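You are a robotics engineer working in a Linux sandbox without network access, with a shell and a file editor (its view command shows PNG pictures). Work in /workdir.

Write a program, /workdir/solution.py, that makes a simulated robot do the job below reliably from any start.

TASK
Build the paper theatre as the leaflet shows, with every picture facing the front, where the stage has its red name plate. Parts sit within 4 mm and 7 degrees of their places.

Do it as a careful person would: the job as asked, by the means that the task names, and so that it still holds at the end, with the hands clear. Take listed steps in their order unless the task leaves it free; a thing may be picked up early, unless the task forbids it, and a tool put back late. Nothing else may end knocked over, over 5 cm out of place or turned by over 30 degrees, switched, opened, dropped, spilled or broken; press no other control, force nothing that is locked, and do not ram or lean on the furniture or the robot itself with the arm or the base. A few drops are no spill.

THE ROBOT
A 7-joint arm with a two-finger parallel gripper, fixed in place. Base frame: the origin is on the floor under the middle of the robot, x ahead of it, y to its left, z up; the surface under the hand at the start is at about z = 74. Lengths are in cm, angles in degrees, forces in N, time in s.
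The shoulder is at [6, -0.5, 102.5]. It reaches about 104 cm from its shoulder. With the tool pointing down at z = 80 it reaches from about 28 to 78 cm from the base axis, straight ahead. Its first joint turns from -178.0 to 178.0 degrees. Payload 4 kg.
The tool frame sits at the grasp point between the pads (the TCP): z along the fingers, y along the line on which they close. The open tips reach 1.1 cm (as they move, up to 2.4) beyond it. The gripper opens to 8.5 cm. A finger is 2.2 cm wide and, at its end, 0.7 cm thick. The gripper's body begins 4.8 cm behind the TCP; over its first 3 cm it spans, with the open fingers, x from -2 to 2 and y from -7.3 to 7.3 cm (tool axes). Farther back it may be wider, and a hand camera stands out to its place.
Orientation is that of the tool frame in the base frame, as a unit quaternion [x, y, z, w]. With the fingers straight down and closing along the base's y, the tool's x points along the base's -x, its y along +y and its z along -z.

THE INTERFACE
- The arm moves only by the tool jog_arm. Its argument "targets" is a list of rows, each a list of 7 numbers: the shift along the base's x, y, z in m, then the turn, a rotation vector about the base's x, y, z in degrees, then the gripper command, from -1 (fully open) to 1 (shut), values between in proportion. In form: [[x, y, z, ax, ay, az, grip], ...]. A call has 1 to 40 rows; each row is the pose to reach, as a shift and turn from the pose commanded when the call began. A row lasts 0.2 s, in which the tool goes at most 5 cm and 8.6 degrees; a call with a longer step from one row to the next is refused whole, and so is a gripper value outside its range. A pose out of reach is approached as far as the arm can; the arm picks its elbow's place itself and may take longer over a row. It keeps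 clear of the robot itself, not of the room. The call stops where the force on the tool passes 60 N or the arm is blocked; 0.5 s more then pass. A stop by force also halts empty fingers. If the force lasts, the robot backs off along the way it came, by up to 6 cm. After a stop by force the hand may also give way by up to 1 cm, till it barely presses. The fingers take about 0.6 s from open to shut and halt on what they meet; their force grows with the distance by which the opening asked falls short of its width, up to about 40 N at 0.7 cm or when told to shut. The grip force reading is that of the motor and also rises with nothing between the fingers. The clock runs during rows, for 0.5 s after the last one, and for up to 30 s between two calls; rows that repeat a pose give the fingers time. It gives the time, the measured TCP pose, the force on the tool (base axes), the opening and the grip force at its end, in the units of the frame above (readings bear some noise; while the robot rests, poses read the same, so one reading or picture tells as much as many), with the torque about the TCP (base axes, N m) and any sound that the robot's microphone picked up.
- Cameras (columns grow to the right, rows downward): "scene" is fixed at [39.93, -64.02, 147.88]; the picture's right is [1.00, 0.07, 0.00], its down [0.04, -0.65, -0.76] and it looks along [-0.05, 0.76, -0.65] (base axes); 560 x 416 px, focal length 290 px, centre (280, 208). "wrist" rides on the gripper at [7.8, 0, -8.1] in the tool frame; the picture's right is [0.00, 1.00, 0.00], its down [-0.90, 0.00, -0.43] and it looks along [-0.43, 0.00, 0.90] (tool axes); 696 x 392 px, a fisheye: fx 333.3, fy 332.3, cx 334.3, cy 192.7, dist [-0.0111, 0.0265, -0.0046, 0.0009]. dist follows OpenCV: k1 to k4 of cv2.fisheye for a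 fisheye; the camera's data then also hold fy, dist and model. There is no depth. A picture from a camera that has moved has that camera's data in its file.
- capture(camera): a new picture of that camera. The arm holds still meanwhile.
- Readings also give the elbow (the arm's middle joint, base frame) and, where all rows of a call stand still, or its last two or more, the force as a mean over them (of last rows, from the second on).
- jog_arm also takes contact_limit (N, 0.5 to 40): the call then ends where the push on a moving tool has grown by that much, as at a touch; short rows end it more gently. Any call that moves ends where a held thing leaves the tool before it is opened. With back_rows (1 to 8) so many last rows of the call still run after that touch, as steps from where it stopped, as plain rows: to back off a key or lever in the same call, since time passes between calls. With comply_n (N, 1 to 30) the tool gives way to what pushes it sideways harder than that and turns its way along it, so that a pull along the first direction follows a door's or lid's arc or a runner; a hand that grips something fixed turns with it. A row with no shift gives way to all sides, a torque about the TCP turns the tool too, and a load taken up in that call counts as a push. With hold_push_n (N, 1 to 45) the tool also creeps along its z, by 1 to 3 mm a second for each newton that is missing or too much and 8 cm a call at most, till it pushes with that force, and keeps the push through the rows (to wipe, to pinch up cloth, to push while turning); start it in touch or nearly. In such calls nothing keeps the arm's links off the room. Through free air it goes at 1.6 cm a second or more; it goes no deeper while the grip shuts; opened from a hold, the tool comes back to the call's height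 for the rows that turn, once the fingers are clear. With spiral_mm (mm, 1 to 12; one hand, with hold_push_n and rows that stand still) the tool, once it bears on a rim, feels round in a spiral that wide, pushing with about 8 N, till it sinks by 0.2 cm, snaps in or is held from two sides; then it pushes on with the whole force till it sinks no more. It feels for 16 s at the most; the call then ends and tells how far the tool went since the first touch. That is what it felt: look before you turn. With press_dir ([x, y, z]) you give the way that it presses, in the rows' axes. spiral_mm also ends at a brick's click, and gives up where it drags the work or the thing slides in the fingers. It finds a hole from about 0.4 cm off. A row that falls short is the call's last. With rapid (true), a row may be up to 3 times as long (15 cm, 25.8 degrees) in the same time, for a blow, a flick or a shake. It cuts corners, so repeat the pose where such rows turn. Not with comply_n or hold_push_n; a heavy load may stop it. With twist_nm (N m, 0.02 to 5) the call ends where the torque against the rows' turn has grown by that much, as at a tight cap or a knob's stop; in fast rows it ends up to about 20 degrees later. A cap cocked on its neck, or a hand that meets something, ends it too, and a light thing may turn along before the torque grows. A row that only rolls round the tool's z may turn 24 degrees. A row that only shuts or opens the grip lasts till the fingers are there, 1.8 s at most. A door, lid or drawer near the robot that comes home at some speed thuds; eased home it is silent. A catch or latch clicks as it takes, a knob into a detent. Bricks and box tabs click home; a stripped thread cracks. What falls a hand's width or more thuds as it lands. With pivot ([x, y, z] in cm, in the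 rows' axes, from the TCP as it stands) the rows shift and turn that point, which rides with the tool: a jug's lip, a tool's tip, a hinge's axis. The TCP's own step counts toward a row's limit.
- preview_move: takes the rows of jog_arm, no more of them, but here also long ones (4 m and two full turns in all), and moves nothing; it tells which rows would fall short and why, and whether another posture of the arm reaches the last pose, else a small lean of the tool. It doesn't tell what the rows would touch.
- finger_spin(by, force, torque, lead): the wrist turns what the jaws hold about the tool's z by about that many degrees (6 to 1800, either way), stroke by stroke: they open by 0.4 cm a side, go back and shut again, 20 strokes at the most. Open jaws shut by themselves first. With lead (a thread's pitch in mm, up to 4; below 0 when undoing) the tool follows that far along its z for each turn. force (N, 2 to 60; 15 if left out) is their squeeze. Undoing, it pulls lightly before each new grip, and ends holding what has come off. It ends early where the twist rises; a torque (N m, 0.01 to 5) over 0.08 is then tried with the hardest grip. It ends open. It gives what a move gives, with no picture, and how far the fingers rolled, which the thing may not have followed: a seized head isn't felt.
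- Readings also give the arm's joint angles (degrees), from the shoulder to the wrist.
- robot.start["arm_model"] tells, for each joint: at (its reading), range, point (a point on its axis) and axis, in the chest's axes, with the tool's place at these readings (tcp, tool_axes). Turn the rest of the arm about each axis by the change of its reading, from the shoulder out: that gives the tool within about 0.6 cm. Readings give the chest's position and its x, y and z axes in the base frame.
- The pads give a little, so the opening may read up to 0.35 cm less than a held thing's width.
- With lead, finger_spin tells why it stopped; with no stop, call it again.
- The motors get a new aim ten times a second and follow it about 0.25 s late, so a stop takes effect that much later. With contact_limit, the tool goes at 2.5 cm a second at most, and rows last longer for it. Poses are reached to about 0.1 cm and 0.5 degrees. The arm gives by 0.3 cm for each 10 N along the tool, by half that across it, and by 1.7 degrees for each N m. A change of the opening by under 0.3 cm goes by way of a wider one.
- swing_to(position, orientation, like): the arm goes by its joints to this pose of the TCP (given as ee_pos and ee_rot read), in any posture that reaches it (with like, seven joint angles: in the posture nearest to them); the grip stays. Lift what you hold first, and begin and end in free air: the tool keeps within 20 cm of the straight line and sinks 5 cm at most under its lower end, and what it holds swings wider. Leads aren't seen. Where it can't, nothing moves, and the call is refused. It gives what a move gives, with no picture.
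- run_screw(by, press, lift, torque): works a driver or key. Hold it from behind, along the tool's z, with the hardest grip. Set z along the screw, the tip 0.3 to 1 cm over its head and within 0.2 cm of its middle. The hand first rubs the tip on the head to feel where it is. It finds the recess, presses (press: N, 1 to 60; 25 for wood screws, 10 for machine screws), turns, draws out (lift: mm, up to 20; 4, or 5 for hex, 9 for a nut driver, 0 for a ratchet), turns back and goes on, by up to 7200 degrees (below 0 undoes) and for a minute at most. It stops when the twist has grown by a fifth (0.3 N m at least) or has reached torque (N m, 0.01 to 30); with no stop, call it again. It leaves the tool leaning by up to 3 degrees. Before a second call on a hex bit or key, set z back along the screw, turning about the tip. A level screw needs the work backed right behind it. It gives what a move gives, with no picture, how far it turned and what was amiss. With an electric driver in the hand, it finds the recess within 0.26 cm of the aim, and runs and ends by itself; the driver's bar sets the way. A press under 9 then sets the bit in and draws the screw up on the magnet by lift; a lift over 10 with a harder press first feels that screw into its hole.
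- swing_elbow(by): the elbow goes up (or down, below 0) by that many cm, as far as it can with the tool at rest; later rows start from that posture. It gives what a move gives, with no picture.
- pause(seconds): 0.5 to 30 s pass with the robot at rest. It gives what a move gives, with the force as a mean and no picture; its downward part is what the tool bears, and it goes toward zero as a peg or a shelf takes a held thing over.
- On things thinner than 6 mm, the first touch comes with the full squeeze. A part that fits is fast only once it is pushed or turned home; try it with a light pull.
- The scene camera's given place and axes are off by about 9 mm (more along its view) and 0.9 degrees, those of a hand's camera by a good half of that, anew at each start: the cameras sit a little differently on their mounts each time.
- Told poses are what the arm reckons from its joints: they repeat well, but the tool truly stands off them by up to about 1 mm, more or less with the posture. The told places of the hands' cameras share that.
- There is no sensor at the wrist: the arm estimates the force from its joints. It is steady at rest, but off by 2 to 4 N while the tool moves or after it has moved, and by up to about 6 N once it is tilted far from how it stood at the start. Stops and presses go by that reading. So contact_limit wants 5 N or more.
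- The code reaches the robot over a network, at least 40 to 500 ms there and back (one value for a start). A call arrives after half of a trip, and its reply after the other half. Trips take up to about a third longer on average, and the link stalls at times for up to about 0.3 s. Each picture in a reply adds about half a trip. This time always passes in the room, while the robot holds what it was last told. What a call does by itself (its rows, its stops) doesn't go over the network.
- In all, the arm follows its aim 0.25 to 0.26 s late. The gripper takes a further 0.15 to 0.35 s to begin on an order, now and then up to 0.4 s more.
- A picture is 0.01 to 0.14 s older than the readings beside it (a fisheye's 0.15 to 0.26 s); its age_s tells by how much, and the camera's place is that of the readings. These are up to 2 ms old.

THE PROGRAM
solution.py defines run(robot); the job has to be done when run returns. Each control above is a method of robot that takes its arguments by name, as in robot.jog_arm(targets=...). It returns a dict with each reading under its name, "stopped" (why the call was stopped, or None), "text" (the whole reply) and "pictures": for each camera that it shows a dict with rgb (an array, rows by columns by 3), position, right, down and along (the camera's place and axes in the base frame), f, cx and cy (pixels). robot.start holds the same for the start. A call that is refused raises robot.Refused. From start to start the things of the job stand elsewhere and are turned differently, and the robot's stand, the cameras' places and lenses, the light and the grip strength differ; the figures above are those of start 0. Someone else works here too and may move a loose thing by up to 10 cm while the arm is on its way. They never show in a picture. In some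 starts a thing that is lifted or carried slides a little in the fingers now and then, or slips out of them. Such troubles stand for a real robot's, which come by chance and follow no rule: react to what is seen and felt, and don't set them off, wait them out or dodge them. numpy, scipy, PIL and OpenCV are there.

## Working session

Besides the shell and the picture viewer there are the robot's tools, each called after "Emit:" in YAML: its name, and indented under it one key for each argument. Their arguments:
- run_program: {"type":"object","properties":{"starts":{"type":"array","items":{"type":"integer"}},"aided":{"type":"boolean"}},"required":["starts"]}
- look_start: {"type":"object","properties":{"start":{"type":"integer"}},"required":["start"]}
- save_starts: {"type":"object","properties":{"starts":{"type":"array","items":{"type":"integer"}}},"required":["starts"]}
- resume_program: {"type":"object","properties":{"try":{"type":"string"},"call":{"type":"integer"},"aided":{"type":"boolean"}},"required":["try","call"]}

Start 0 reads:
clock: 0.0
ee_pos: [45.2, 13.54, 106.64]
ee_rot: [0.0, 1.0, 0.0, 0.0]
ft_force: [0.0, 0.0, 0.0]
moment: [0.0, 0.0, 0.0]
width: 8.53
grip_force: 0.0
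joint angles: [-4.0, 17.2, -31.4, 85.0, 9.0, 80.3, 152.3]
elbow: [18.0, -1.51, 142.81]
chest position: [-0.02, 0.0, 102.48]
chest axes: [[1.0, 0.0004, 0.0], [-0.0004, 1.0, 0.0], [0.0, 0.0, 1.0]]
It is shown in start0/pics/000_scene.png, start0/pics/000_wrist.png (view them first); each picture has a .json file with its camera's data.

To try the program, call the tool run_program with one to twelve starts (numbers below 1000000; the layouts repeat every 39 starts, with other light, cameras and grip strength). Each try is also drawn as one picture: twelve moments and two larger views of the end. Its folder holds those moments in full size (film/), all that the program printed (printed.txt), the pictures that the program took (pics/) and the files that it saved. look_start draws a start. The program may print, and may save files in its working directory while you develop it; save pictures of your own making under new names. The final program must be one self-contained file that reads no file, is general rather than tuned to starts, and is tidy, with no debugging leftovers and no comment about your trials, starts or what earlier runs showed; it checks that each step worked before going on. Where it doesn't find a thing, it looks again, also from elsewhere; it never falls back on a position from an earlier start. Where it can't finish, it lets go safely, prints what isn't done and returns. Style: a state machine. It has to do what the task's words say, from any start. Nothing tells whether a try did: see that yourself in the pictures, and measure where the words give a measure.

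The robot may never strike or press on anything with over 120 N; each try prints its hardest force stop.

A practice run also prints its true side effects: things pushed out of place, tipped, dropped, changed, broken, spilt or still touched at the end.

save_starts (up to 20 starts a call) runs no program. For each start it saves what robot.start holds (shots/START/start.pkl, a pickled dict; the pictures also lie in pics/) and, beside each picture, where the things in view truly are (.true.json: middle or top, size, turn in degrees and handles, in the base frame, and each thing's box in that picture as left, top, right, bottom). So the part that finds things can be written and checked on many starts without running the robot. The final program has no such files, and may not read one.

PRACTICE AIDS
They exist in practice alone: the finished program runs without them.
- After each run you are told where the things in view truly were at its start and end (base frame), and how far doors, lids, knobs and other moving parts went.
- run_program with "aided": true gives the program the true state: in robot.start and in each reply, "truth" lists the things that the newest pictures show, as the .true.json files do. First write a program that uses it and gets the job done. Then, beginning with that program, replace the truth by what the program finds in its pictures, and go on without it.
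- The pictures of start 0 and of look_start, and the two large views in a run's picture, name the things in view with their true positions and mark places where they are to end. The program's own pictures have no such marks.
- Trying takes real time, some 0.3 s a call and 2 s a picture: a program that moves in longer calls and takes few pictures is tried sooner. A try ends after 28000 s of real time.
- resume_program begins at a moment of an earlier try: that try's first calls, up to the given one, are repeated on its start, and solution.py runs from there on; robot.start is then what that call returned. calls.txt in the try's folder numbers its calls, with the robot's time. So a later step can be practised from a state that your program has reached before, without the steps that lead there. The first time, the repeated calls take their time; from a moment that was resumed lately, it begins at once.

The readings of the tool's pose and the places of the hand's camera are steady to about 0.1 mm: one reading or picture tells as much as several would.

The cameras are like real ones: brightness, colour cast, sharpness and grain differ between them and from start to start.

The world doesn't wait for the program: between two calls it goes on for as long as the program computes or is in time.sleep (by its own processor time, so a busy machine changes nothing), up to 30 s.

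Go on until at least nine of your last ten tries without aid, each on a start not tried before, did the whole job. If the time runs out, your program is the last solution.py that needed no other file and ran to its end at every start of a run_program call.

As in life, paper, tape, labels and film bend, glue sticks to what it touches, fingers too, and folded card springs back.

```bash
cd /workdir; ls -laR . | head -50; cat start0/pics/*.json; nproc; free -g; python3 -c "import cv2, numpy, scipy; print(cv2.__version__, numpy.__version__, scipy.__version__)"; python3 --version
```

```text
.:
total 16
drwxr-xr-x  4 agent agent 4096 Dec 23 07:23 .
drwxr-xr-x 22 root  root  4096 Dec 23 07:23 ..
drwxr-xr-x  2 agent agent 4096 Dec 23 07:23 pics
drwxr-xr-x  3 agent agent 4096 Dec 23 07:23 start0

./pics:
total 8
drwxr-xr-x 2 agent agent 4096 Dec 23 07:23 .
drwxr-xr-x 4 agent agent 4096 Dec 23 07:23 ..

./start0:
total 12
drwxr-xr-x 3 agent agent 4096 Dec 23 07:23 .
drwxr-xr-x 4 agent agent 4096 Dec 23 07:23 ..
drwxr-xr-x 2 agent agent 4096 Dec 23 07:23 pics

./start0/pics:
total 768
drwxr-xr-x 2 agent agent   4096 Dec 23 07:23 .
drwxr-xr-x 3 agent agent   4096 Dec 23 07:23 ..
-rw-r--r-- 1 agent agent    195 Jan  1  1970 000_scene.json
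-rw-r--r-- 1 agent agent 388646 Jan  1  1970 000_scene.png
-rw-r--r-- 1 agent agent    270 Jan  1  1970 000_wrist.json
-rw-r--r-- 1 agent agent 376936 Jan  1  1970 000_wrist.png
{"position": [39.93, -64.02, 147.88], "right": [0.9976, 0.0688, 0.0], "down": [0.0446, -0.6465, -0.7616], "along": [-0.0524, 0.7598, -0.648], "f": 289.8, "cx": 280.0, "cy": 208.0, "age_s": 0.028}{"position": [37.45, 13.44, 114.74], "right": [-0.0003, 1.0, 0.0002], "down": [0.9028, 0.0001, 0.4301], "along": [0.4301, 0.0003, -0.9028], "f": 333.3, "cx": 334.3, "cy": 192.7, "fy": 332.3, "dist": [-0.0111, 0.0265, -0.0046, 0.0009], "model": "fisheye", "age_s": 0.187}2
               total        used        free      shared  buff/cache   available
Mem:               3           0           3           0           0           3
Swap:              0           0           0
4.12.0 2.3.5 1.16.1
Python 3.13.15
```

View /workdir/start0/pics/000_scene.png

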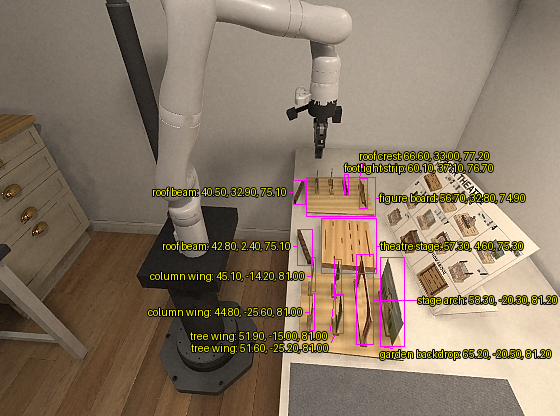

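View /workdir/start0/pics/000_wrist.png

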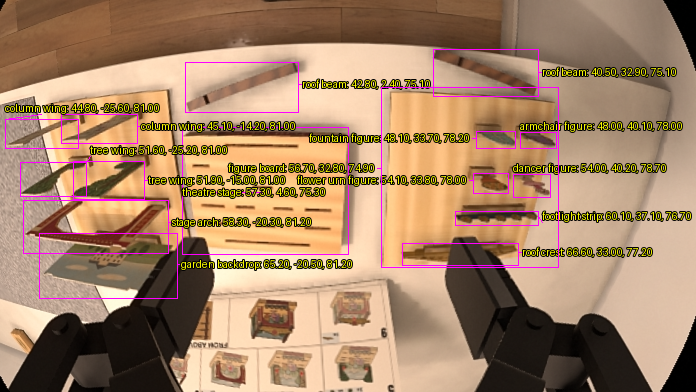

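Emit:
save_starts:
  starts: [0,1,2,3,4,5,6,7,8,9,10,11,12,13,14,15,16,17,18,19]

```text
shots/0: start.pkl, pics/000_scene.true.json, pics/000_wrist.true.json
shots/1: start.pkl, pics/000_scene.true.json, pics/000_wrist.true.json
shots/2: start.pkl, pics/000_scene.true.json, pics/000_wrist.true.json
shots/3: start.pkl, pics/000_scene.true.json, pics/000_wrist.true.json
shots/4: start.pkl, pics/000_scene.true.json, pics/000_wrist.true.json
shots/5: start.pkl, pics/000_scene.true.json, pics/000_wrist.true.json
shots/6: start.pkl, pics/000_scene.true.json, pics/000_wrist.true.json
shots/7: start.pkl, pics/000_scene.true.json, pics/000_wrist.true.json
shots/8: start.pkl, pics/000_scene.true.json, pics/000_wrist.true.json
shots/9: start.pkl, pics/000_scene.true.json, pics/000_wrist.true.json
shots/10: start.pkl, pics/000_scene.true.json, pics/000_wrist.true.json
shots/11: start.pkl, pics/000_scene.true.json, pics/000_wrist.true.json
shots/12: start.pkl, pics/000_scene.true.json, pics/000_wrist.true.json
shots/13: start.pkl, pics/000_scene.true.json, pics/000_wrist.true.json
shots/14: start.pkl, pics/000_scene.true.json, pics/000_wrist.true.json
shots/15: start.pkl, pics/000_scene.true.json, pics/000_wrist.true.json
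shots/16: start.pkl, pics/000_scene.true.json, pics/000_wrist.true.json
shots/17: start.pkl, pics/000_scene.true.json, pics/000_wrist.true.json
shots/18: start.pkl, pics/000_scene.true.json, pics/000_wrist.true.json
shots/19: start.pkl, pics/000_scene.true.json, pics/000_wrist.true.json
```

Emit:
look_start:
  start: 1

```text
clock: 0.0
ee_pos: [45.03, 9.28, 109.5]
ee_rot: [-0.001, 1.0, 0.0, 0.0]
ft_force: [0.0, 0.0, 0.0]
moment: [0.0, 0.0, 0.0]
width: 8.53
grip_force: 0.0
joint angles: [-31.9, 24.9, -69.7, 82.2, 23.3, 88.8, 143.7]
elbow: [20.1, -9.91, 140.91]
chest position: [0.01, -0.01, 102.47]
chest axes: [[1.0, 0.0004, 0.0], [-0.0004, 1.0, 0.0], [0.0, 0.0, 1.0]]
pictures: runs/002_start1/pics/000_scene.png, runs/002_start1/pics/000_wrist.png
```

```bash
cd /workdir; ls . runs runs/* shots/0 shots/0/pics; cat shots/0/pics/000_scene.true.json; echo; cat shots/0/pics/000_wrist.true.json; python3 -c "
import pickle
d=pickle.load(open('shots/0/start.pkl','rb'))
for k,v in d.items():
    if k=='pictures':
        for c,p in v.items(): print(c,{a:(b.shape if a=='rgb' else b) for a,b in p.items()})
    else: print(k,v)
"
```

```text
.:
pics
runs
shots
start0

runs:
002_start1

runs/002_start1:
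pics

shots/0:
pics
start.pkl

shots/0/pics:
000_scene.json
000_scene.png
000_scene.true.json
000_wrist.json
000_wrist.png
000_wrist.true.json
{"time_s": 0.0, "things": [{"name": "theatre stage", "centre": [57.3, 4.6, 75.3], "size": [20.8, 16.8, 2.6], "yaw": -92.0, "tilt": 0, "foot_top_z": [74.0, 76.6], "box": [321, 218, 376, 273]}, {"name": "fountain figure", "centre": [48.1, 33.7, 78.2], "size": [4.1, 0.2, 6.9], "yaw": -89.0, "tilt": 0, "foot_top_z": [74.8, 81.7]}, {"name": "armchair figure", "centre": [48.0, 40.1, 78.0], "size": [4.1, 0.2, 6.4], "yaw": -89.0, "tilt": 0, "foot_top_z": [74.8, 81.2]}, {"name": "flower urn figure", "centre": [54.1, 33.8, 78.0], "size": [3.6, 0.2, 6.3], "yaw": -89.0, "tilt": 0, "foot_top_z": [74.8, 81.1]}, {"name": "dancer figure", "centre": [54.0, 40.2, 78.7], "size": [3.6, 0.2, 7.8], "yaw": -89.0, "tilt": 0, "foot_top_z": [74.8, 82.6]}, {"name": "footlight strip", "centre": [60.1, 37.1, 76.7], "size": [13.2, 0.2, 3.8], "yaw": -89.0, "tilt": 0, "foot_top_z": [74.8, 78.5], "box": [344, 174, 348, 195]}, {"name": "garden backdrop", "centre": [65.2, -20.5, 81.2], "size": [19.0, 0.2, 12.8], "yaw": -92.0, "tilt": 1, "foot_top_z": [74.8, 87.5], "box": [380, 257, 404, 346]}, {"name": "tree wing", "centre": [51.9, -15.0, 81.0], "size": [5.2, 0.2, 12.4], "yaw": -92.0, "tilt": 0, "foot_top_z": [74.8, 87.1], "box": [334, 259, 341, 295]}, {"name": "tree wing", "centre": [51.6, -25.2, 81.0], "size": [5.2, 0.2, 12.4], "yaw": -92.0, "tilt": 0, "foot_top_z": [74.8, 87.1], "box": [335, 294, 343, 333]}, {"name": "column wing", "centre": [45.1, -14.2, 81.0], "size": [4.0, 0.2, 12.4], "yaw": -92.0, "tilt": 0, "foot_top_z": [74.8, 87.1], "box": [311, 257, 315, 291]}, {"name": "column wing", "centre": [44.8, -25.6, 81.0], "size": [4.0, 0.2, 12.4], "yaw": -92.0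, "tilt": 0, "foot_top_z": [74.8, 87.1], "box": [309, 293, 314, 330]}, {"name": "stage arch", "centre": [58.3, -20.3, 81.2], "size": [19.6, 0.2, 12.8], "yaw": -92.0, "tilt": 2, "foot_top_z": [74.8, 87.5], "box": [356, 254, 373, 344]}, {"name": "roof beam", "centre": [40.5, 32.9, 75.1], "size": [1.2, 14.2, 2.2], "yaw": -13.0, "tilt": 0, "foot_top_z": [74.0, 76.2], "box": [293, 180, 305, 204]}, {"name": "roof beam", "centre": [42.8, 2.4, 75.1], "size": [1.2, 14.2, 2.2], "yaw": 16.0, "tilt": 0, "foot_top_z": [74.0, 76.2], "box": [297, 229, 312, 265]}, {"name": "roof crest", "centre": [66.6, 33.0, 77.2], "size": [18.8, 0.2, 4.8], "yaw": -89.0, "tilt": 0, "foot_top_z": [74.8, 79.6], "box": [359, 178, 367, 208]}, {"name": "figure board", "centre": [56.7, 32.8, 74.9], "size": [24.0, 26.0, 1.9], "yaw": -89.0, "tilt": 0, "foot_top_z": [74.0, 75.9], "box": [306, 177, 375, 216]}]}
{"time_s": 0.0, "things": [{"name": "theatre stage", "centre": [57.3, 4.6, 75.3], "size": [20.8, 16.8, 2.6], "yaw": -92.0, "tilt": 0, "foot_top_z": [74.0, 76.6], "box": [182, 127, 348, 254]}, {"name": "fountain figure", "centre": [48.1, 33.7, 78.2], "size": [4.1, 0.2, 6.9], "yaw": -89.0, "tilt": 0, "foot_top_z": [74.8, 81.7], "box": [476, 131, 515, 148]}, {"name": "armchair figure", "centre": [48.0, 40.1, 78.0], "size": [4.1, 0.2, 6.4], "yaw": -89.0, "tilt": 0, "foot_top_z": [74.8, 81.2], "box": [520, 132, 556, 148]}, {"name": "flower urn figure", "centre": [54.1, 33.8, 78.0], "size": [3.6, 0.2, 6.3], "yaw": -89.0, "tilt": 0, "foot_top_z": [74.8, 81.1], "box": [473, 173, 508, 193]}, {"name": "dancer figure", "centre": [54.0, 40.2, 78.7], "size": [3.6, 0.2, 7.8], "yaw": -89.0, "tilt": 0, "foot_top_z": [74.8, 82.6], "box": [513, 174, 550, 197]}, {"name": "footlight strip", "centre": [60.1, 37.1, 76.7], "size":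 [13.2, 0.2, 3.8], "yaw": -89.0, "tilt": 0, "foot_top_z": [74.8, 78.5], "box": [455, 211, 538, 225]}, {"name": "garden backdrop", "centre": [65.2, -20.5, 81.2], "size": [19.0, 0.2, 12.8], "yaw": -92.0, "tilt": 1, "foot_top_z": [74.8, 87.5], "box": [39, 233, 177, 298]}, {"name": "tree wing", "centre": [51.9, -15.0, 81.0], "size": [5.2, 0.2, 12.4], "yaw": -92.0, "tilt": 0, "foot_top_z": [74.8, 87.1], "box": [73, 161, 144, 199]}, {"name": "tree wing", "centre": [51.6, -25.2, 81.0], "size": [5.2, 0.2, 12.4], "yaw": -92.0, "tilt": 0, "foot_top_z": [74.8, 87.1], "box": [20, 162, 86, 196]}, {"name": "column wing", "centre": [45.1, -14.2, 81.0], "size": [4.0, 0.2, 12.4], "yaw": -92.0, "tilt": 0, "foot_top_z": [74.8, 87.1], "box": [61, 114, 137, 143]}, {"name": "column wing", "centre": [44.8, -25.6, 81.0], "size": [4.0, 0.2, 12.4], "yaw": -92.0, "tilt": 0, "foot_top_z": [74.8, 87.1], "box": [5, 119, 78, 148]}, {"name": "stage arch", "centre": [58.3, -20.3, 81.2], "size": [19.6, 0.2, 12.8], "yaw": -92.0, "tilt": 2, "foot_top_z": [74.8, 87.5], "box": [23, 200, 168, 253]}, {"name": "roof beam", "centre": [40.5, 32.9, 75.1], "size": [1.2, 14.2, 2.2], "yaw": -13.0, "tilt": 0, "foot_top_z": [74.0, 76.2], "box": [433, 49, 538, 96]}, {"name": "roof beam", "centre": [42.8, 2.4, 75.1], "size": [1.2, 14.2, 2.2], "yaw": 16.0, "tilt": 0, "foot_top_z": [74.0, 76.2], "box": [185, 62, 298, 112]}, {"name": "roof crest", "centre": [66.6, 33.0, 77.2], "size": [18.8, 0.2, 4.8], "yaw": -89.0, "tilt": 0, "foot_top_z": [74.8, 79.6], "box": [402, 243, 518, 265]}, {"name": "figure board", "centre": [56.7, 32.8, 74.9], "size": [24.0, 26.0, 1.9], "yaw": -89.0, "tilt": 0, "foot_top_z": [74.0, 75.9], "box": [381, 87, 558, 267]}]}stopped None
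text clock: 0.0
ee_pos: [45.2, 13.54, 106.64]
ee_rot: [0.0, 1.0, 0.0, 0.0]
ft_force: [0.0, 0.0, 0.0]
moment: [0.0, 0.0, 0.0]
width: 8.53
grip_force: 0.0
joint angles: [-4.0, 17.2, -31.4, 85.0, 9.0, 80.3, 152.3]
elbow: [18.0, -1.51, 142.81]
chest position: [-0.02, 0.0, 102.48]
chest axes: [[1.0, 0.0004, 0.0], [-0.0004, 1.0, 0.0], [0.0, 0.0, 1.0]]
clock 0.0
ee_pos [45.2, 13.54, 106.64]
ee_rot [0.0, 1.0, 0.0, 0.0]
ft_force [0.0, 0.0, 0.0]
moment [0.0, 0.0, 0.0]
width 8.53
grip_force 0.0
joint angles [-4.0, 17.2, -31.4, 85.0, 9.0, 80.3, 152.3]
elbow [18.0, -1.51, 142.81]
chest position [-0.02, 0.0, 102.48]
chest axes [[1.0, 0.0004, 0.0], [-0.0004, 1.0, 0.0], [0.0, 0.0, 1.0]]
scene {'position': array([ 39.93, -64.02, 147.88]), 'right': array([0.9976, 0.0688, 0.    ]), 'down': array([ 0.0446, -0.6465, -0.7616]), 'along': array([-0.0524,  0.7598, -0.648 ]), 'f': 289.8, 'cx': 280.0, 'cy': 208.0, 'age_s': 0.028, 'rgb': (416, 560, 3)}
wrist {'position': array([ 37.45,  13.44, 114.74]), 'right': array([-3.e-04,  1.e+00,  2.e-04]), 'down': array([9.028e-01, 1.000e-04, 4.301e-01]), 'along': array([ 4.301e-01,  3.000e-04, -9.028e-01]), 'f': 333.3, 'cx': 334.3, 'cy': 192.7, 'fy': 332.3, 'dist': array([-0.0111,  0.0265, -0.0046,  0.0009]), 'model': 'fisheye', 'age_s': 0.187, 'rgb': (392, 696, 3)}
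arm_model {'at': [-4.03, 17.2, -31.36, 84.96, 8.98, 80.33, 152.32], 'range': [[-175.0, 175.0], [-126.0, 126.0], [-175.0, 175.0], [2.0, 145.0], [-175.0, 175.0], [-117.0, 117.0], [-175.0, 175.0]], 'point': [[6.0, 0.0, -12.84], [5.96, -0.54, 0.0], [12.12, -1.61, 20.1], [18.05, -1.48, 40.29], [35.96, 8.64, 36.9], [45.2, 13.51, 35.12], [45.2, 13.53, 18.38]], 'axis': [[0.0, 0.0, 1.0], [0.0702, 0.9975, 0.0], [-0.2949, 0.0208, -0.9553], [-0.436, 0.8867, 0.1539], [-0.8729, -0.4583, 0.1676], [-0.4648, 0.8854, 0.0001], [-0.0003, -0.0002, 1.0]], 'slides': [False, False, False, False, False, False, False], 'tcp': [45.2, 13.53, 4.17], 'tool_axes': [[-1.0, -0.0003, -0.0003], [-0.0003, 1.0, 0.0003], [0.0003, 0.0002, -1.0]]}
```

View /workdir/runs/002_start1/pics/000_scene.png

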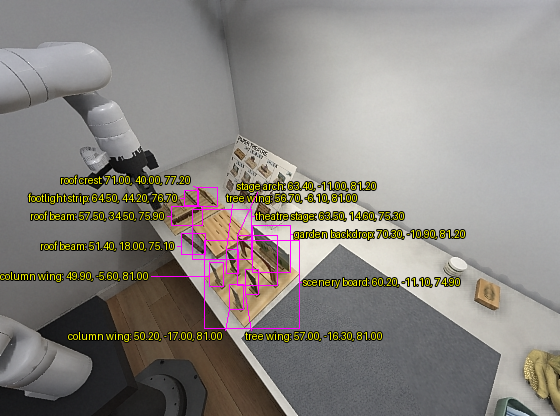

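View /workdir/runs/002_start1/pics/000_wrist.png

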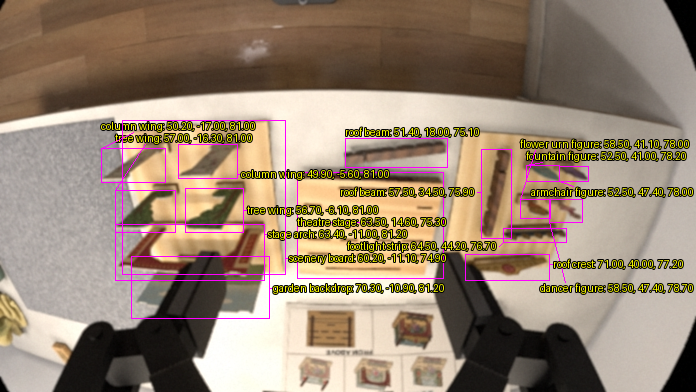

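```bash
cd /workdir; mkdir -p v; cat > tools_view.py <<'EOF'
import pickle, cv2, numpy as np, sys
def mont(ims, cols):
    h=max(i.shape[0] for i in ims); w=max(i.shape[1] for i in ims)
    rows=(len(ims)+cols-1)//cols
    M=np.zeros((rows*h,cols*w,3),np.uint8)
    for k,i in enumerate(ims):
        M[(k//cols)*h:(k//cols)*h+i.shape[0],(k%cols)*w:(k%cols)*w+i.shape[1]]=i
    return M
def up(i,s): return cv2.resize(i,None,fx=s,fy=s,interpolation=cv2.INTER_CUBIC)
def save(p,i): cv2.imwrite(p,i[...,::-1])
def load(p): return cv2.imread(p)[...,::-1].copy()
def start(n): return pickle.load(open(f'/workdir/shots/{n}/start.pkl','rb'))
EOF
python3 -c "
from tools_view import *
import json
d=start(0)
save('v/a.png',up(d['pictures']['scene']['rgb'][140:370,270:550],5))
save('v/b.png',mont([start(n)['pictures']['wrist']['rgb'] for n in range(12)],3))
for n in range(20):
    T={}
    for c in ('scene','wrist'):
        for t in json.load(open(f'shots/{n}/pics/000_{c}.true.json'))['things']:
            T[(t['name'],tuple(t['centre']))]=t
    d=start(n)
    print(n,d['ee_pos'],d['pictures']['scene']['position'])
    print('   ', '; '.join(f\"{t['name']} {t['centre']} {t['yaw']}\" for t in T.values() if t['name'] in ('theatre stage','roof beam','figure board','scenery board')))
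    print('   ', sorted(set(t['name'] for t in T.values())-{'theatre stage','roof beam','figure board','scenery board','roof crest','stage arch','footlight strip'}))
"
```

```text
0 [45.2, 13.54, 106.64] [ 39.93 -64.02 147.88]
    theatre stage [57.3, 4.6, 75.3] -92.0; roof beam [40.5, 32.9, 75.1] -13.0; roof beam [42.8, 2.4, 75.1] 16.0; figure board [56.7, 32.8, 74.9] -89.0
    ['armchair figure', 'column wing', 'dancer figure', 'flower urn figure', 'fountain figure', 'garden backdrop', 'tree wing']
1 [45.03, 9.28, 109.5] [ 40.64 -49.32 147.84]
    theatre stage [63.5, 14.6, 75.3] -92.0; roof beam [57.5, 34.5, 75.9] -90.0; roof beam [51.4, 18.0, 75.1] 8.0; scenery board [60.2, -11.1, 74.9] -89.0
    ['armchair figure', 'column wing', 'dancer figure', 'flower urn figure', 'fountain figure', 'garden backdrop', 'tree wing']
2 [52.24, -14.89, 99.28] [  5.59  49.24 147.87]
    theatre stage [54.5, 0.3, 75.3] 95.0; roof beam [41.5, 35.6, 75.6] -166.0; roof beam [71.7, 33.9, 74.6] -22.0; scenery board [56.0, -26.0, 74.9] -90.0
    ['armchair figure', 'column wing', 'dancer figure', 'flower urn figure', 'fountain figure', 'garden backdrop', 'tree wing']
3 [45.09, 9.09, 103.17] [ 39.73 -64.04 131.91]
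    theatre stage [62.5, 5.3, 75.3] 89.0; roof beam [46.4, 16.3, 75.1] -173.0; roof beam [58.9, 20.6, 75.9] -91.0; figure board [62.6, 30.4, 74.9] -91.0
    ['armchair figure', 'column wing', 'dancer figure', 'flower urn figure', 'fountain figure', 'garden backdrop', 'tree wing']
4 [36.71, 27.62, 99.89] [ 40.22 -49.08 147.84]
    theatre stage [57.5, 14.3, 75.3] -159.0; roof beam [50.4, 31.9, 75.9] -79.0; roof beam [58.8, 60.9, 75.1] 64.0; figure board [61.0, 40.0, 74.9] -90.0
    ['armchair figure', 'column wing', 'flower urn figure', 'fountain figure', 'garden backdrop', 'tree wing']
5 [44.57, -29.09, 100.93] [  5.57 -49.19 131.9 ]
    theatre stage [46.2, -11.0, 75.3] 79.0; roof beam [79.3, 13.5, 75.1] -2.0; roof beam [64.4, -11.1, 75.1] -175.0; scenery board [51.0, -36.0, 74.9] -90.0
    ['armchair figure', 'column wing', 'dancer figure', 'flower urn figure', 'fountain figure', 'garden backdrop', 'tree wing']
6 [39.69, 18.44, 105.98] [ 39.8  -49.3  147.65]
    theatre stage [58.0, -1.1, 75.3] -95.0; roof beam [65.8, 50.3, 75.1] 59.0; roof beam [42.5, 5.1, 75.1] 29.0; figure board [56.0, 25.0, 74.9] -90.0
    ['armchair figure', 'column wing', 'dancer figure', 'flower urn figure', 'fountain figure', 'garden backdrop', 'tree wing']
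7 [46.44, 26.76, 103.68] [ 22.91 -49.35 132.1 ]
    theatre stage [60.4, 18.8, 75.3] -88.0; roof beam [52.0, 40.6, 75.9] -82.0; roof beam [47.0, 35.6, 75.9] -69.0; figure board [54.7, 46.5, 74.9] -82.0
    ['armchair figure', 'column wing', 'dancer figure', 'flower urn figure', 'fountain figure', 'garden backdrop', 'tree wing']
8 [54.25, 3.16, 99.0] [  5.49 -64.13 131.91]
    theatre stage [67.5, 3.4, 75.3] -90.0; roof beam [55.1, 11.1, 75.1] 12.0; roof beam [80.1, 34.5, 75.1] 175.0; scenery board [66.0, -21.0, 74.9] -90.0
    ['armchair figure', 'column wing', 'dancer figure', 'flower urn figure', 'fountain figure', 'garden backdrop', 'tree wing']
9 [52.18, -15.25, 101.82] [ 22.67  49.43 131.78]
    theatre stage [50.8, 16.6, 75.3] 5.0; roof beam [51.3, 36.7, 75.9] -64.0; roof beam [56.4, 52.4, 75.9] 12.0; scenery board [48.9, -8.9, 74.9] -85.0
    ['armchair figure', 'column wing', 'dancer figure', 'flower urn figure', 'fountain figure', 'garden backdrop', 'tree wing']
10 [18.63, 32.69, 109.63] [ 39.94 -63.98 131.93]
    theatre stage [60.2, 19.9, 75.3] -163.0; roof beam [46.2, 43.7, 74.6] 178.0; roof beam [61.6, 45.8, 75.9] 178.0
    ['armchair figure', 'column wing', 'dancer figure', 'flower urn figure', 'fountain figure', 'garden backdrop', 'tree wing']
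11 [41.78, 25.91, 99.9] [  5.68 -64.23 147.94]
    theatre stage [54.0, 4.2, 75.3] -95.0; roof beam [53.0, 19.4, 75.9] -75.0; roof beam [83.4, 37.9, 75.1] 36.0; figure board [54.6, 31.0, 74.9] -85.0
    ['armchair figure', 'column wing', 'dancer figure', 'flower urn figure', 'fountain figure', 'garden backdrop', 'tree wing']
12 [39.79, 26.58, 99.61] [ 39.83 -64.03 131.89]
    theatre stage [64.2, -0.2, 75.3] -90.0; roof beam [63.0, 36.4, 75.9] 8.0; roof beam [46.3, 18.0, 75.1] 1.0; figure board [62.3, 25.5, 74.9] -91.0
    ['armchair figure', 'column wing', 'dancer figure', 'flower urn figure', 'fountain figure', 'garden backdrop', 'tree wing']
13 [47.65, -15.99, 107.34] [ 40.45  49.17 131.85]
    theatre stage [51.7, -0.3, 75.3] -19.0; roof beam [70.1, 27.9, 75.1] -179.0; roof beam [46.7, 20.2, 75.9] 95.0; scenery board [55.1, -26.0, 74.9] -90.0
    ['armchair figure', 'column wing', 'dancer figure', 'flower urn figure', 'fountain figure', 'garden backdrop', 'tree wing']
14 [46.5, -25.67, 101.42] [  5.45  49.27 147.75]
    theatre stage [55.3, -0.3, 75.3] -88.0; roof beam [49.3, 46.9, 75.1] 41.0; roof beam [34.6, -9.0, 75.1] 174.0; scenery board [51.2, -25.7, 74.9] -91.0
    ['armchair figure', 'column wing', 'dancer figure', 'flower urn figure', 'fountain figure', 'garden backdrop', 'tree wing']
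15 [44.82, 10.25, 104.85] [ 40.55 -49.46 147.68]
    theatre stage [62.1, 4.2, 75.3] 4.0; roof beam [46.7, 23.5, 75.1] -1.0; roof beam [62.2, 17.6, 74.6] -63.0; figure board [61.6, 32.4, 74.9] -89.0
    ['armchair figure', 'column wing', 'dancer figure', 'flower urn figure', 'fountain figure', 'garden backdrop', 'tree wing']
16 [34.39, 30.52, 102.47] [ 39.94  49.58 147.5 ]
    theatre stage [58.0, 4.5, 75.3] -90.0; roof beam [70.4, 3.8, 75.1] -167.0; roof beam [44.0, 0.6, 75.1] -22.0; figure board [54.5, 34.1, 74.9] -90.0
    ['armchair figure', 'column wing', 'dancer figure', 'flower urn figure', 'fountain figure', 'garden backdrop', 'tree wing']
17 [35.16, 25.03, 106.3] [ 40.74  49.3  146.82]
    theatre stage [70.2, 8.6, 75.3] -89.0; roof beam [53.9, 46.1, 75.9] 166.0; roof beam [65.5, 23.1, 75.9] -94.0
    ['armchair figure', 'column wing', 'dancer figure', 'flower urn figure', 'fountain figure', 'garden backdrop', 'tree wing']
18 [50.57, -14.19, 105.59] [  5.47  49.13 131.89]
    theatre stage [53.6, 8.6, 75.3] -89.0; roof beam [48.0, 30.2, 75.9] -91.0; roof beam [36.1, 23.8, 75.1] -161.0; scenery board [50.8, -15.7, 74.9] -91.0
    ['armchair figure', 'column wing', 'dancer figure', 'flower urn figure', 'fountain figure', 'garden backdrop', 'tree wing']
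19 [21.59, 36.43, 102.56] [ 40.27  64.45 147.58]
    theatre stage [58.0, 13.4, 75.3] 166.0; roof beam [77.5, 44.2, 75.1] -55.0; roof beam [39.8, 30.5, 75.1] -174.0; figure board [56.0, 40.0, 74.9] -90.0
    ['armchair figure', 'column wing', 'dancer figure', 'flower urn figure', 'fountain figure', 'garden backdrop', 'tree wing']
```

View /workdir/v/a.png

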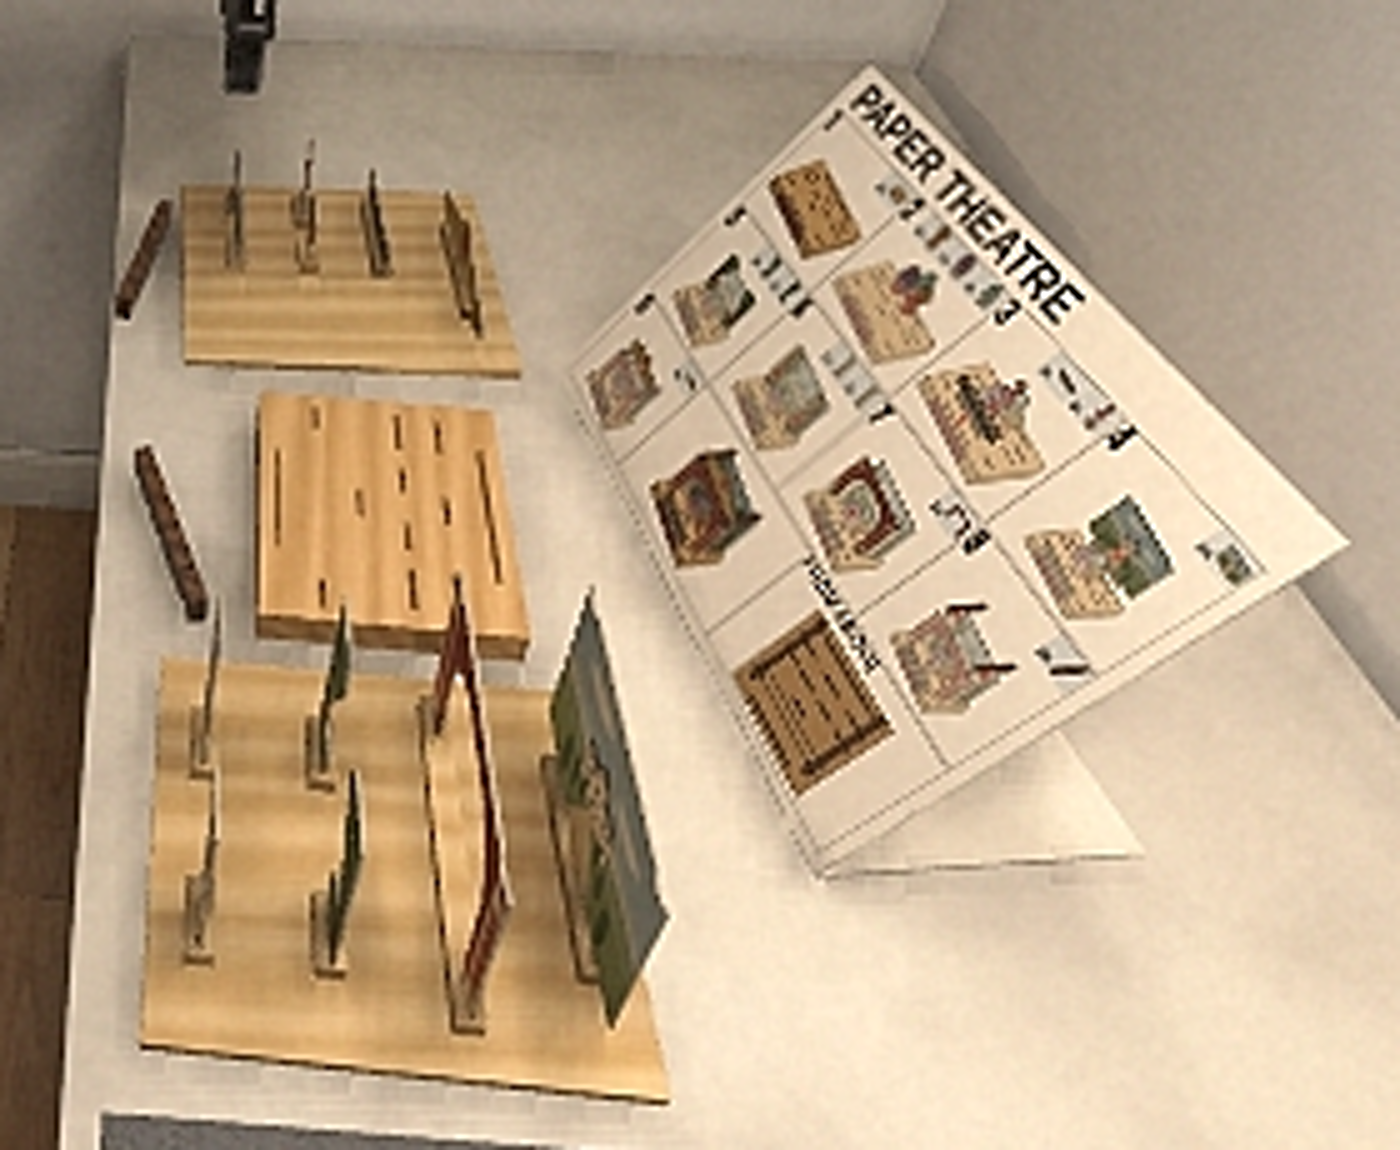

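View /workdir/v/b.png

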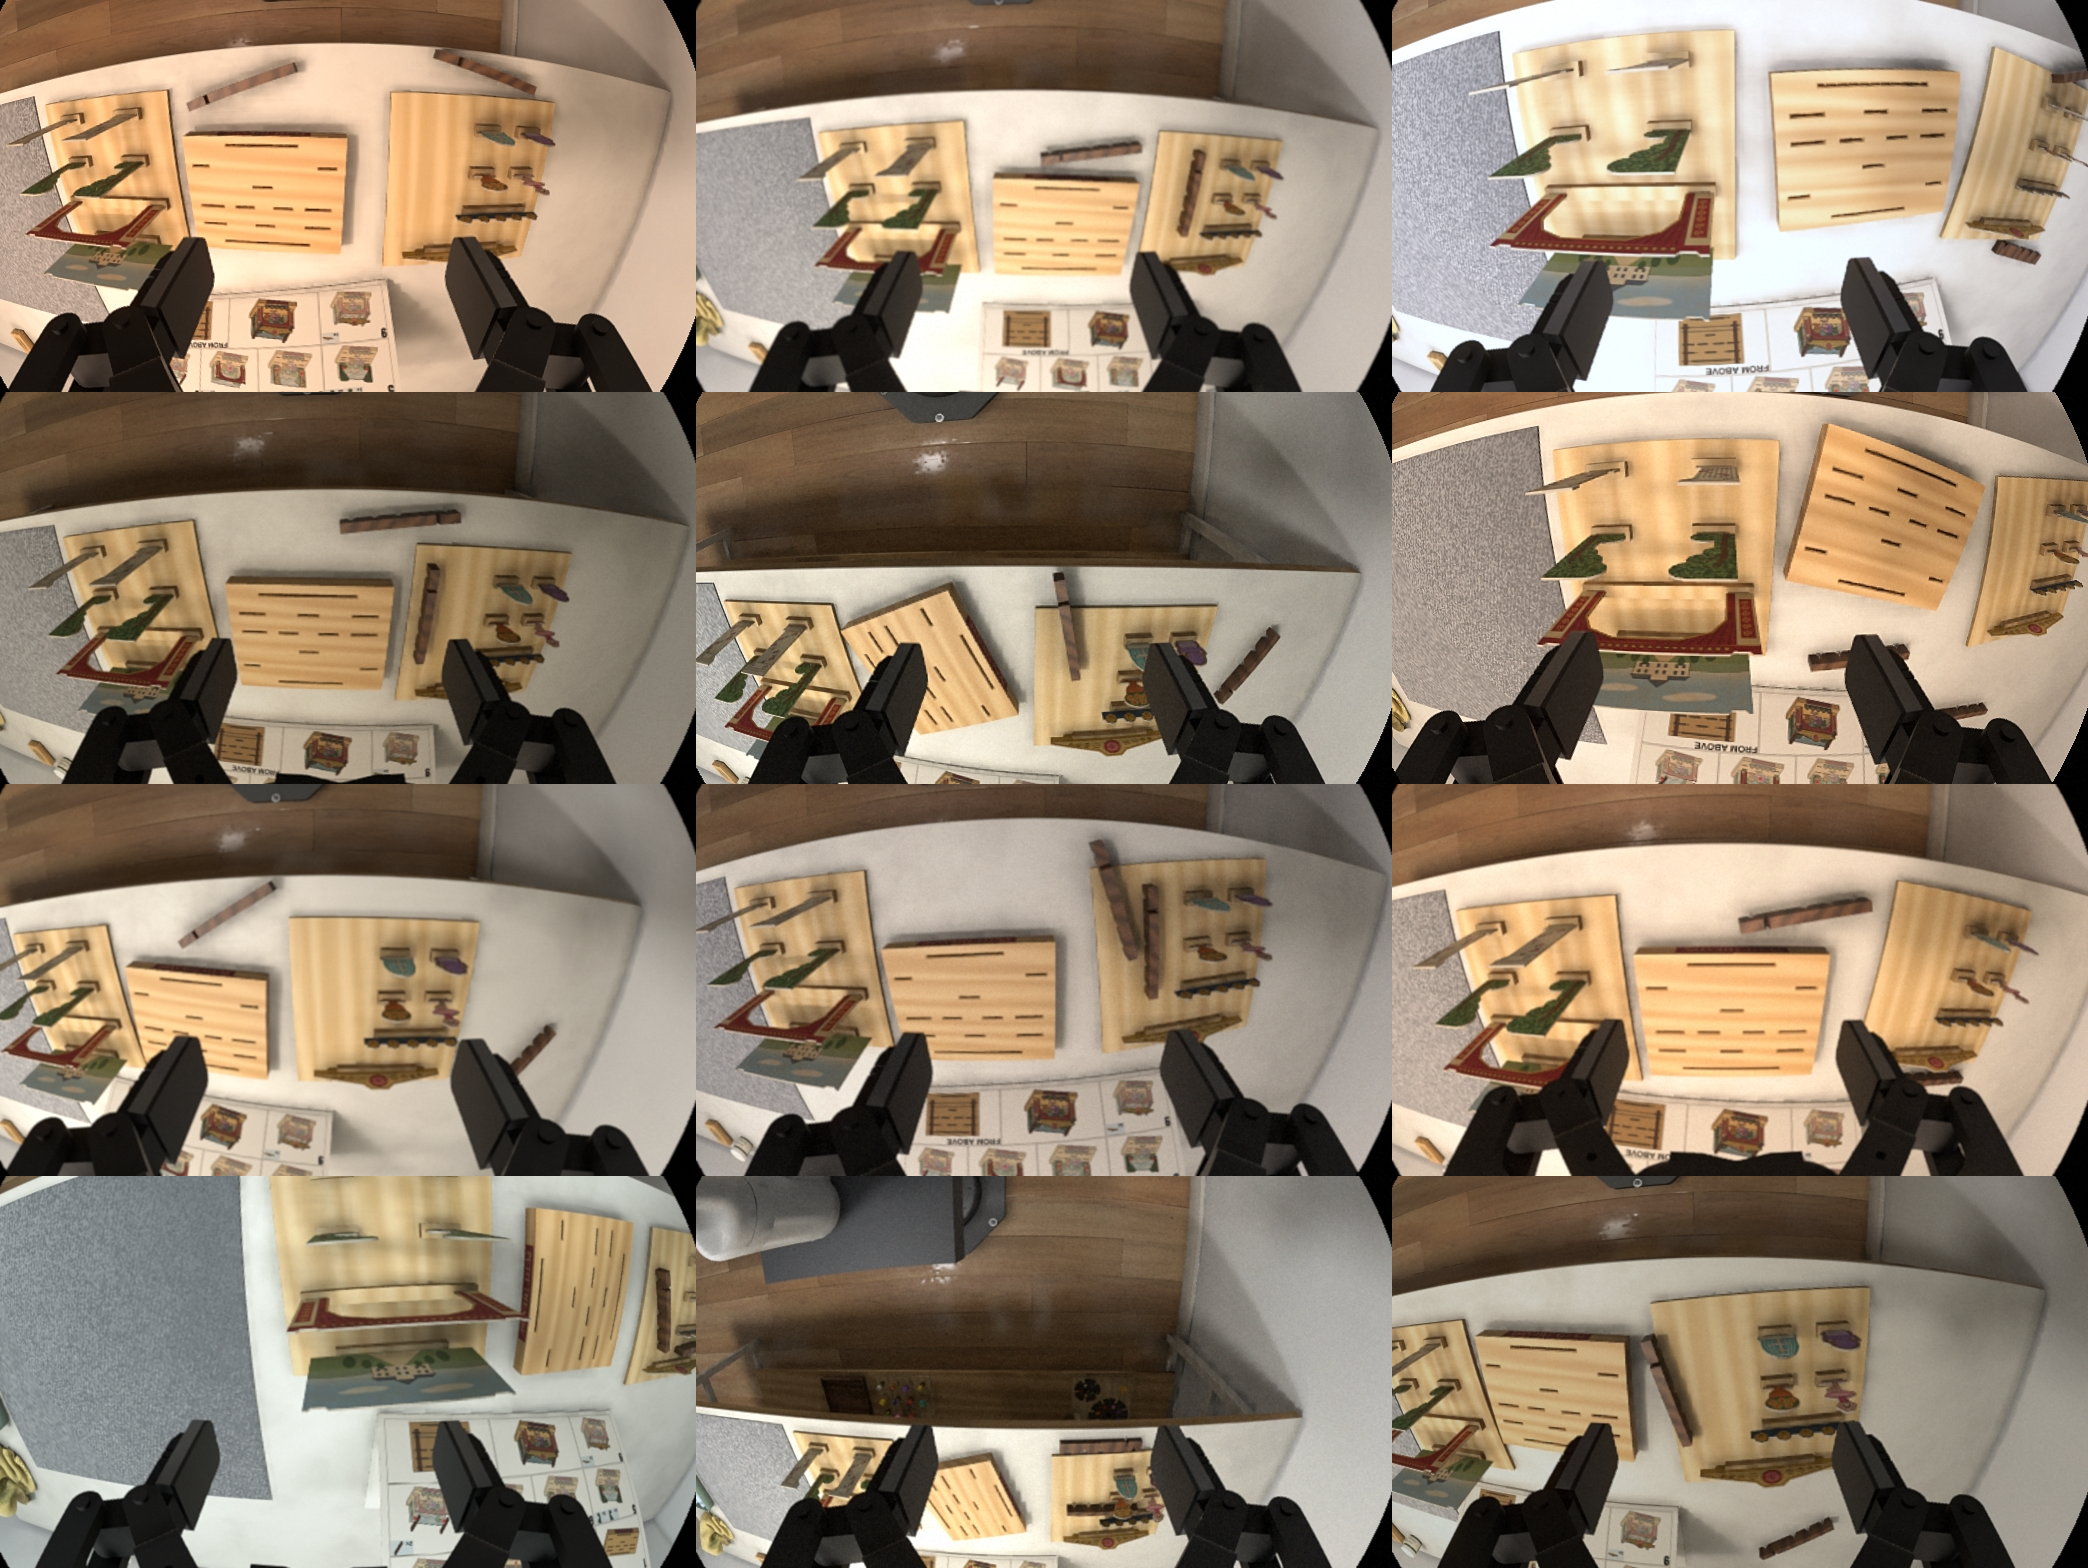

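Emit:
save_starts:
  starts: [20,21,22,23,24,25,26,27,28,29,30,31,32,33,34,35,36,37,38,39]

```text
shots/20: start.pkl, pics/000_scene.true.json, pics/000_wrist.true.json
shots/21: start.pkl, pics/000_scene.true.json, pics/000_wrist.true.json
shots/22: start.pkl, pics/000_scene.true.json, pics/000_wrist.true.json
shots/23: start.pkl, pics/000_scene.true.json, pics/000_wrist.true.json
shots/24: start.pkl, pics/000_scene.true.json, pics/000_wrist.true.json
shots/25: start.pkl, pics/000_scene.true.json, pics/000_wrist.true.json
shots/26: start.pkl, pics/000_scene.true.json, pics/000_wrist.true.json
shots/27: start.pkl, pics/000_scene.true.json, pics/000_wrist.true.json
shots/28: start.pkl, pics/000_scene.true.json, pics/000_wrist.true.json
shots/29: start.pkl, pics/000_scene.true.json, pics/000_wrist.true.json
shots/30: start.pkl, pics/000_scene.true.json, pics/000_wrist.true.json
shots/31: start.pkl, pics/000_scene.true.json, pics/000_wrist.true.json
shots/32: start.pkl, pics/000_scene.true.json, pics/000_wrist.true.json
shots/33: start.pkl, pics/000_scene.true.json, pics/000_wrist.true.json
shots/34: start.pkl, pics/000_scene.true.json, pics/000_wrist.true.json
shots/35: start.pkl, pics/000_scene.true.json, pics/000_wrist.true.json
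shots/36: start.pkl, pics/000_scene.true.json, pics/000_wrist.true.json
shots/37: start.pkl, pics/000_scene.true.json, pics/000_wrist.true.json
shots/38: start.pkl, pics/000_scene.true.json, pics/000_wrist.true.json
shots/39: start.pkl, pics/000_scene.true.json, pics/000_wrist.true.json
```

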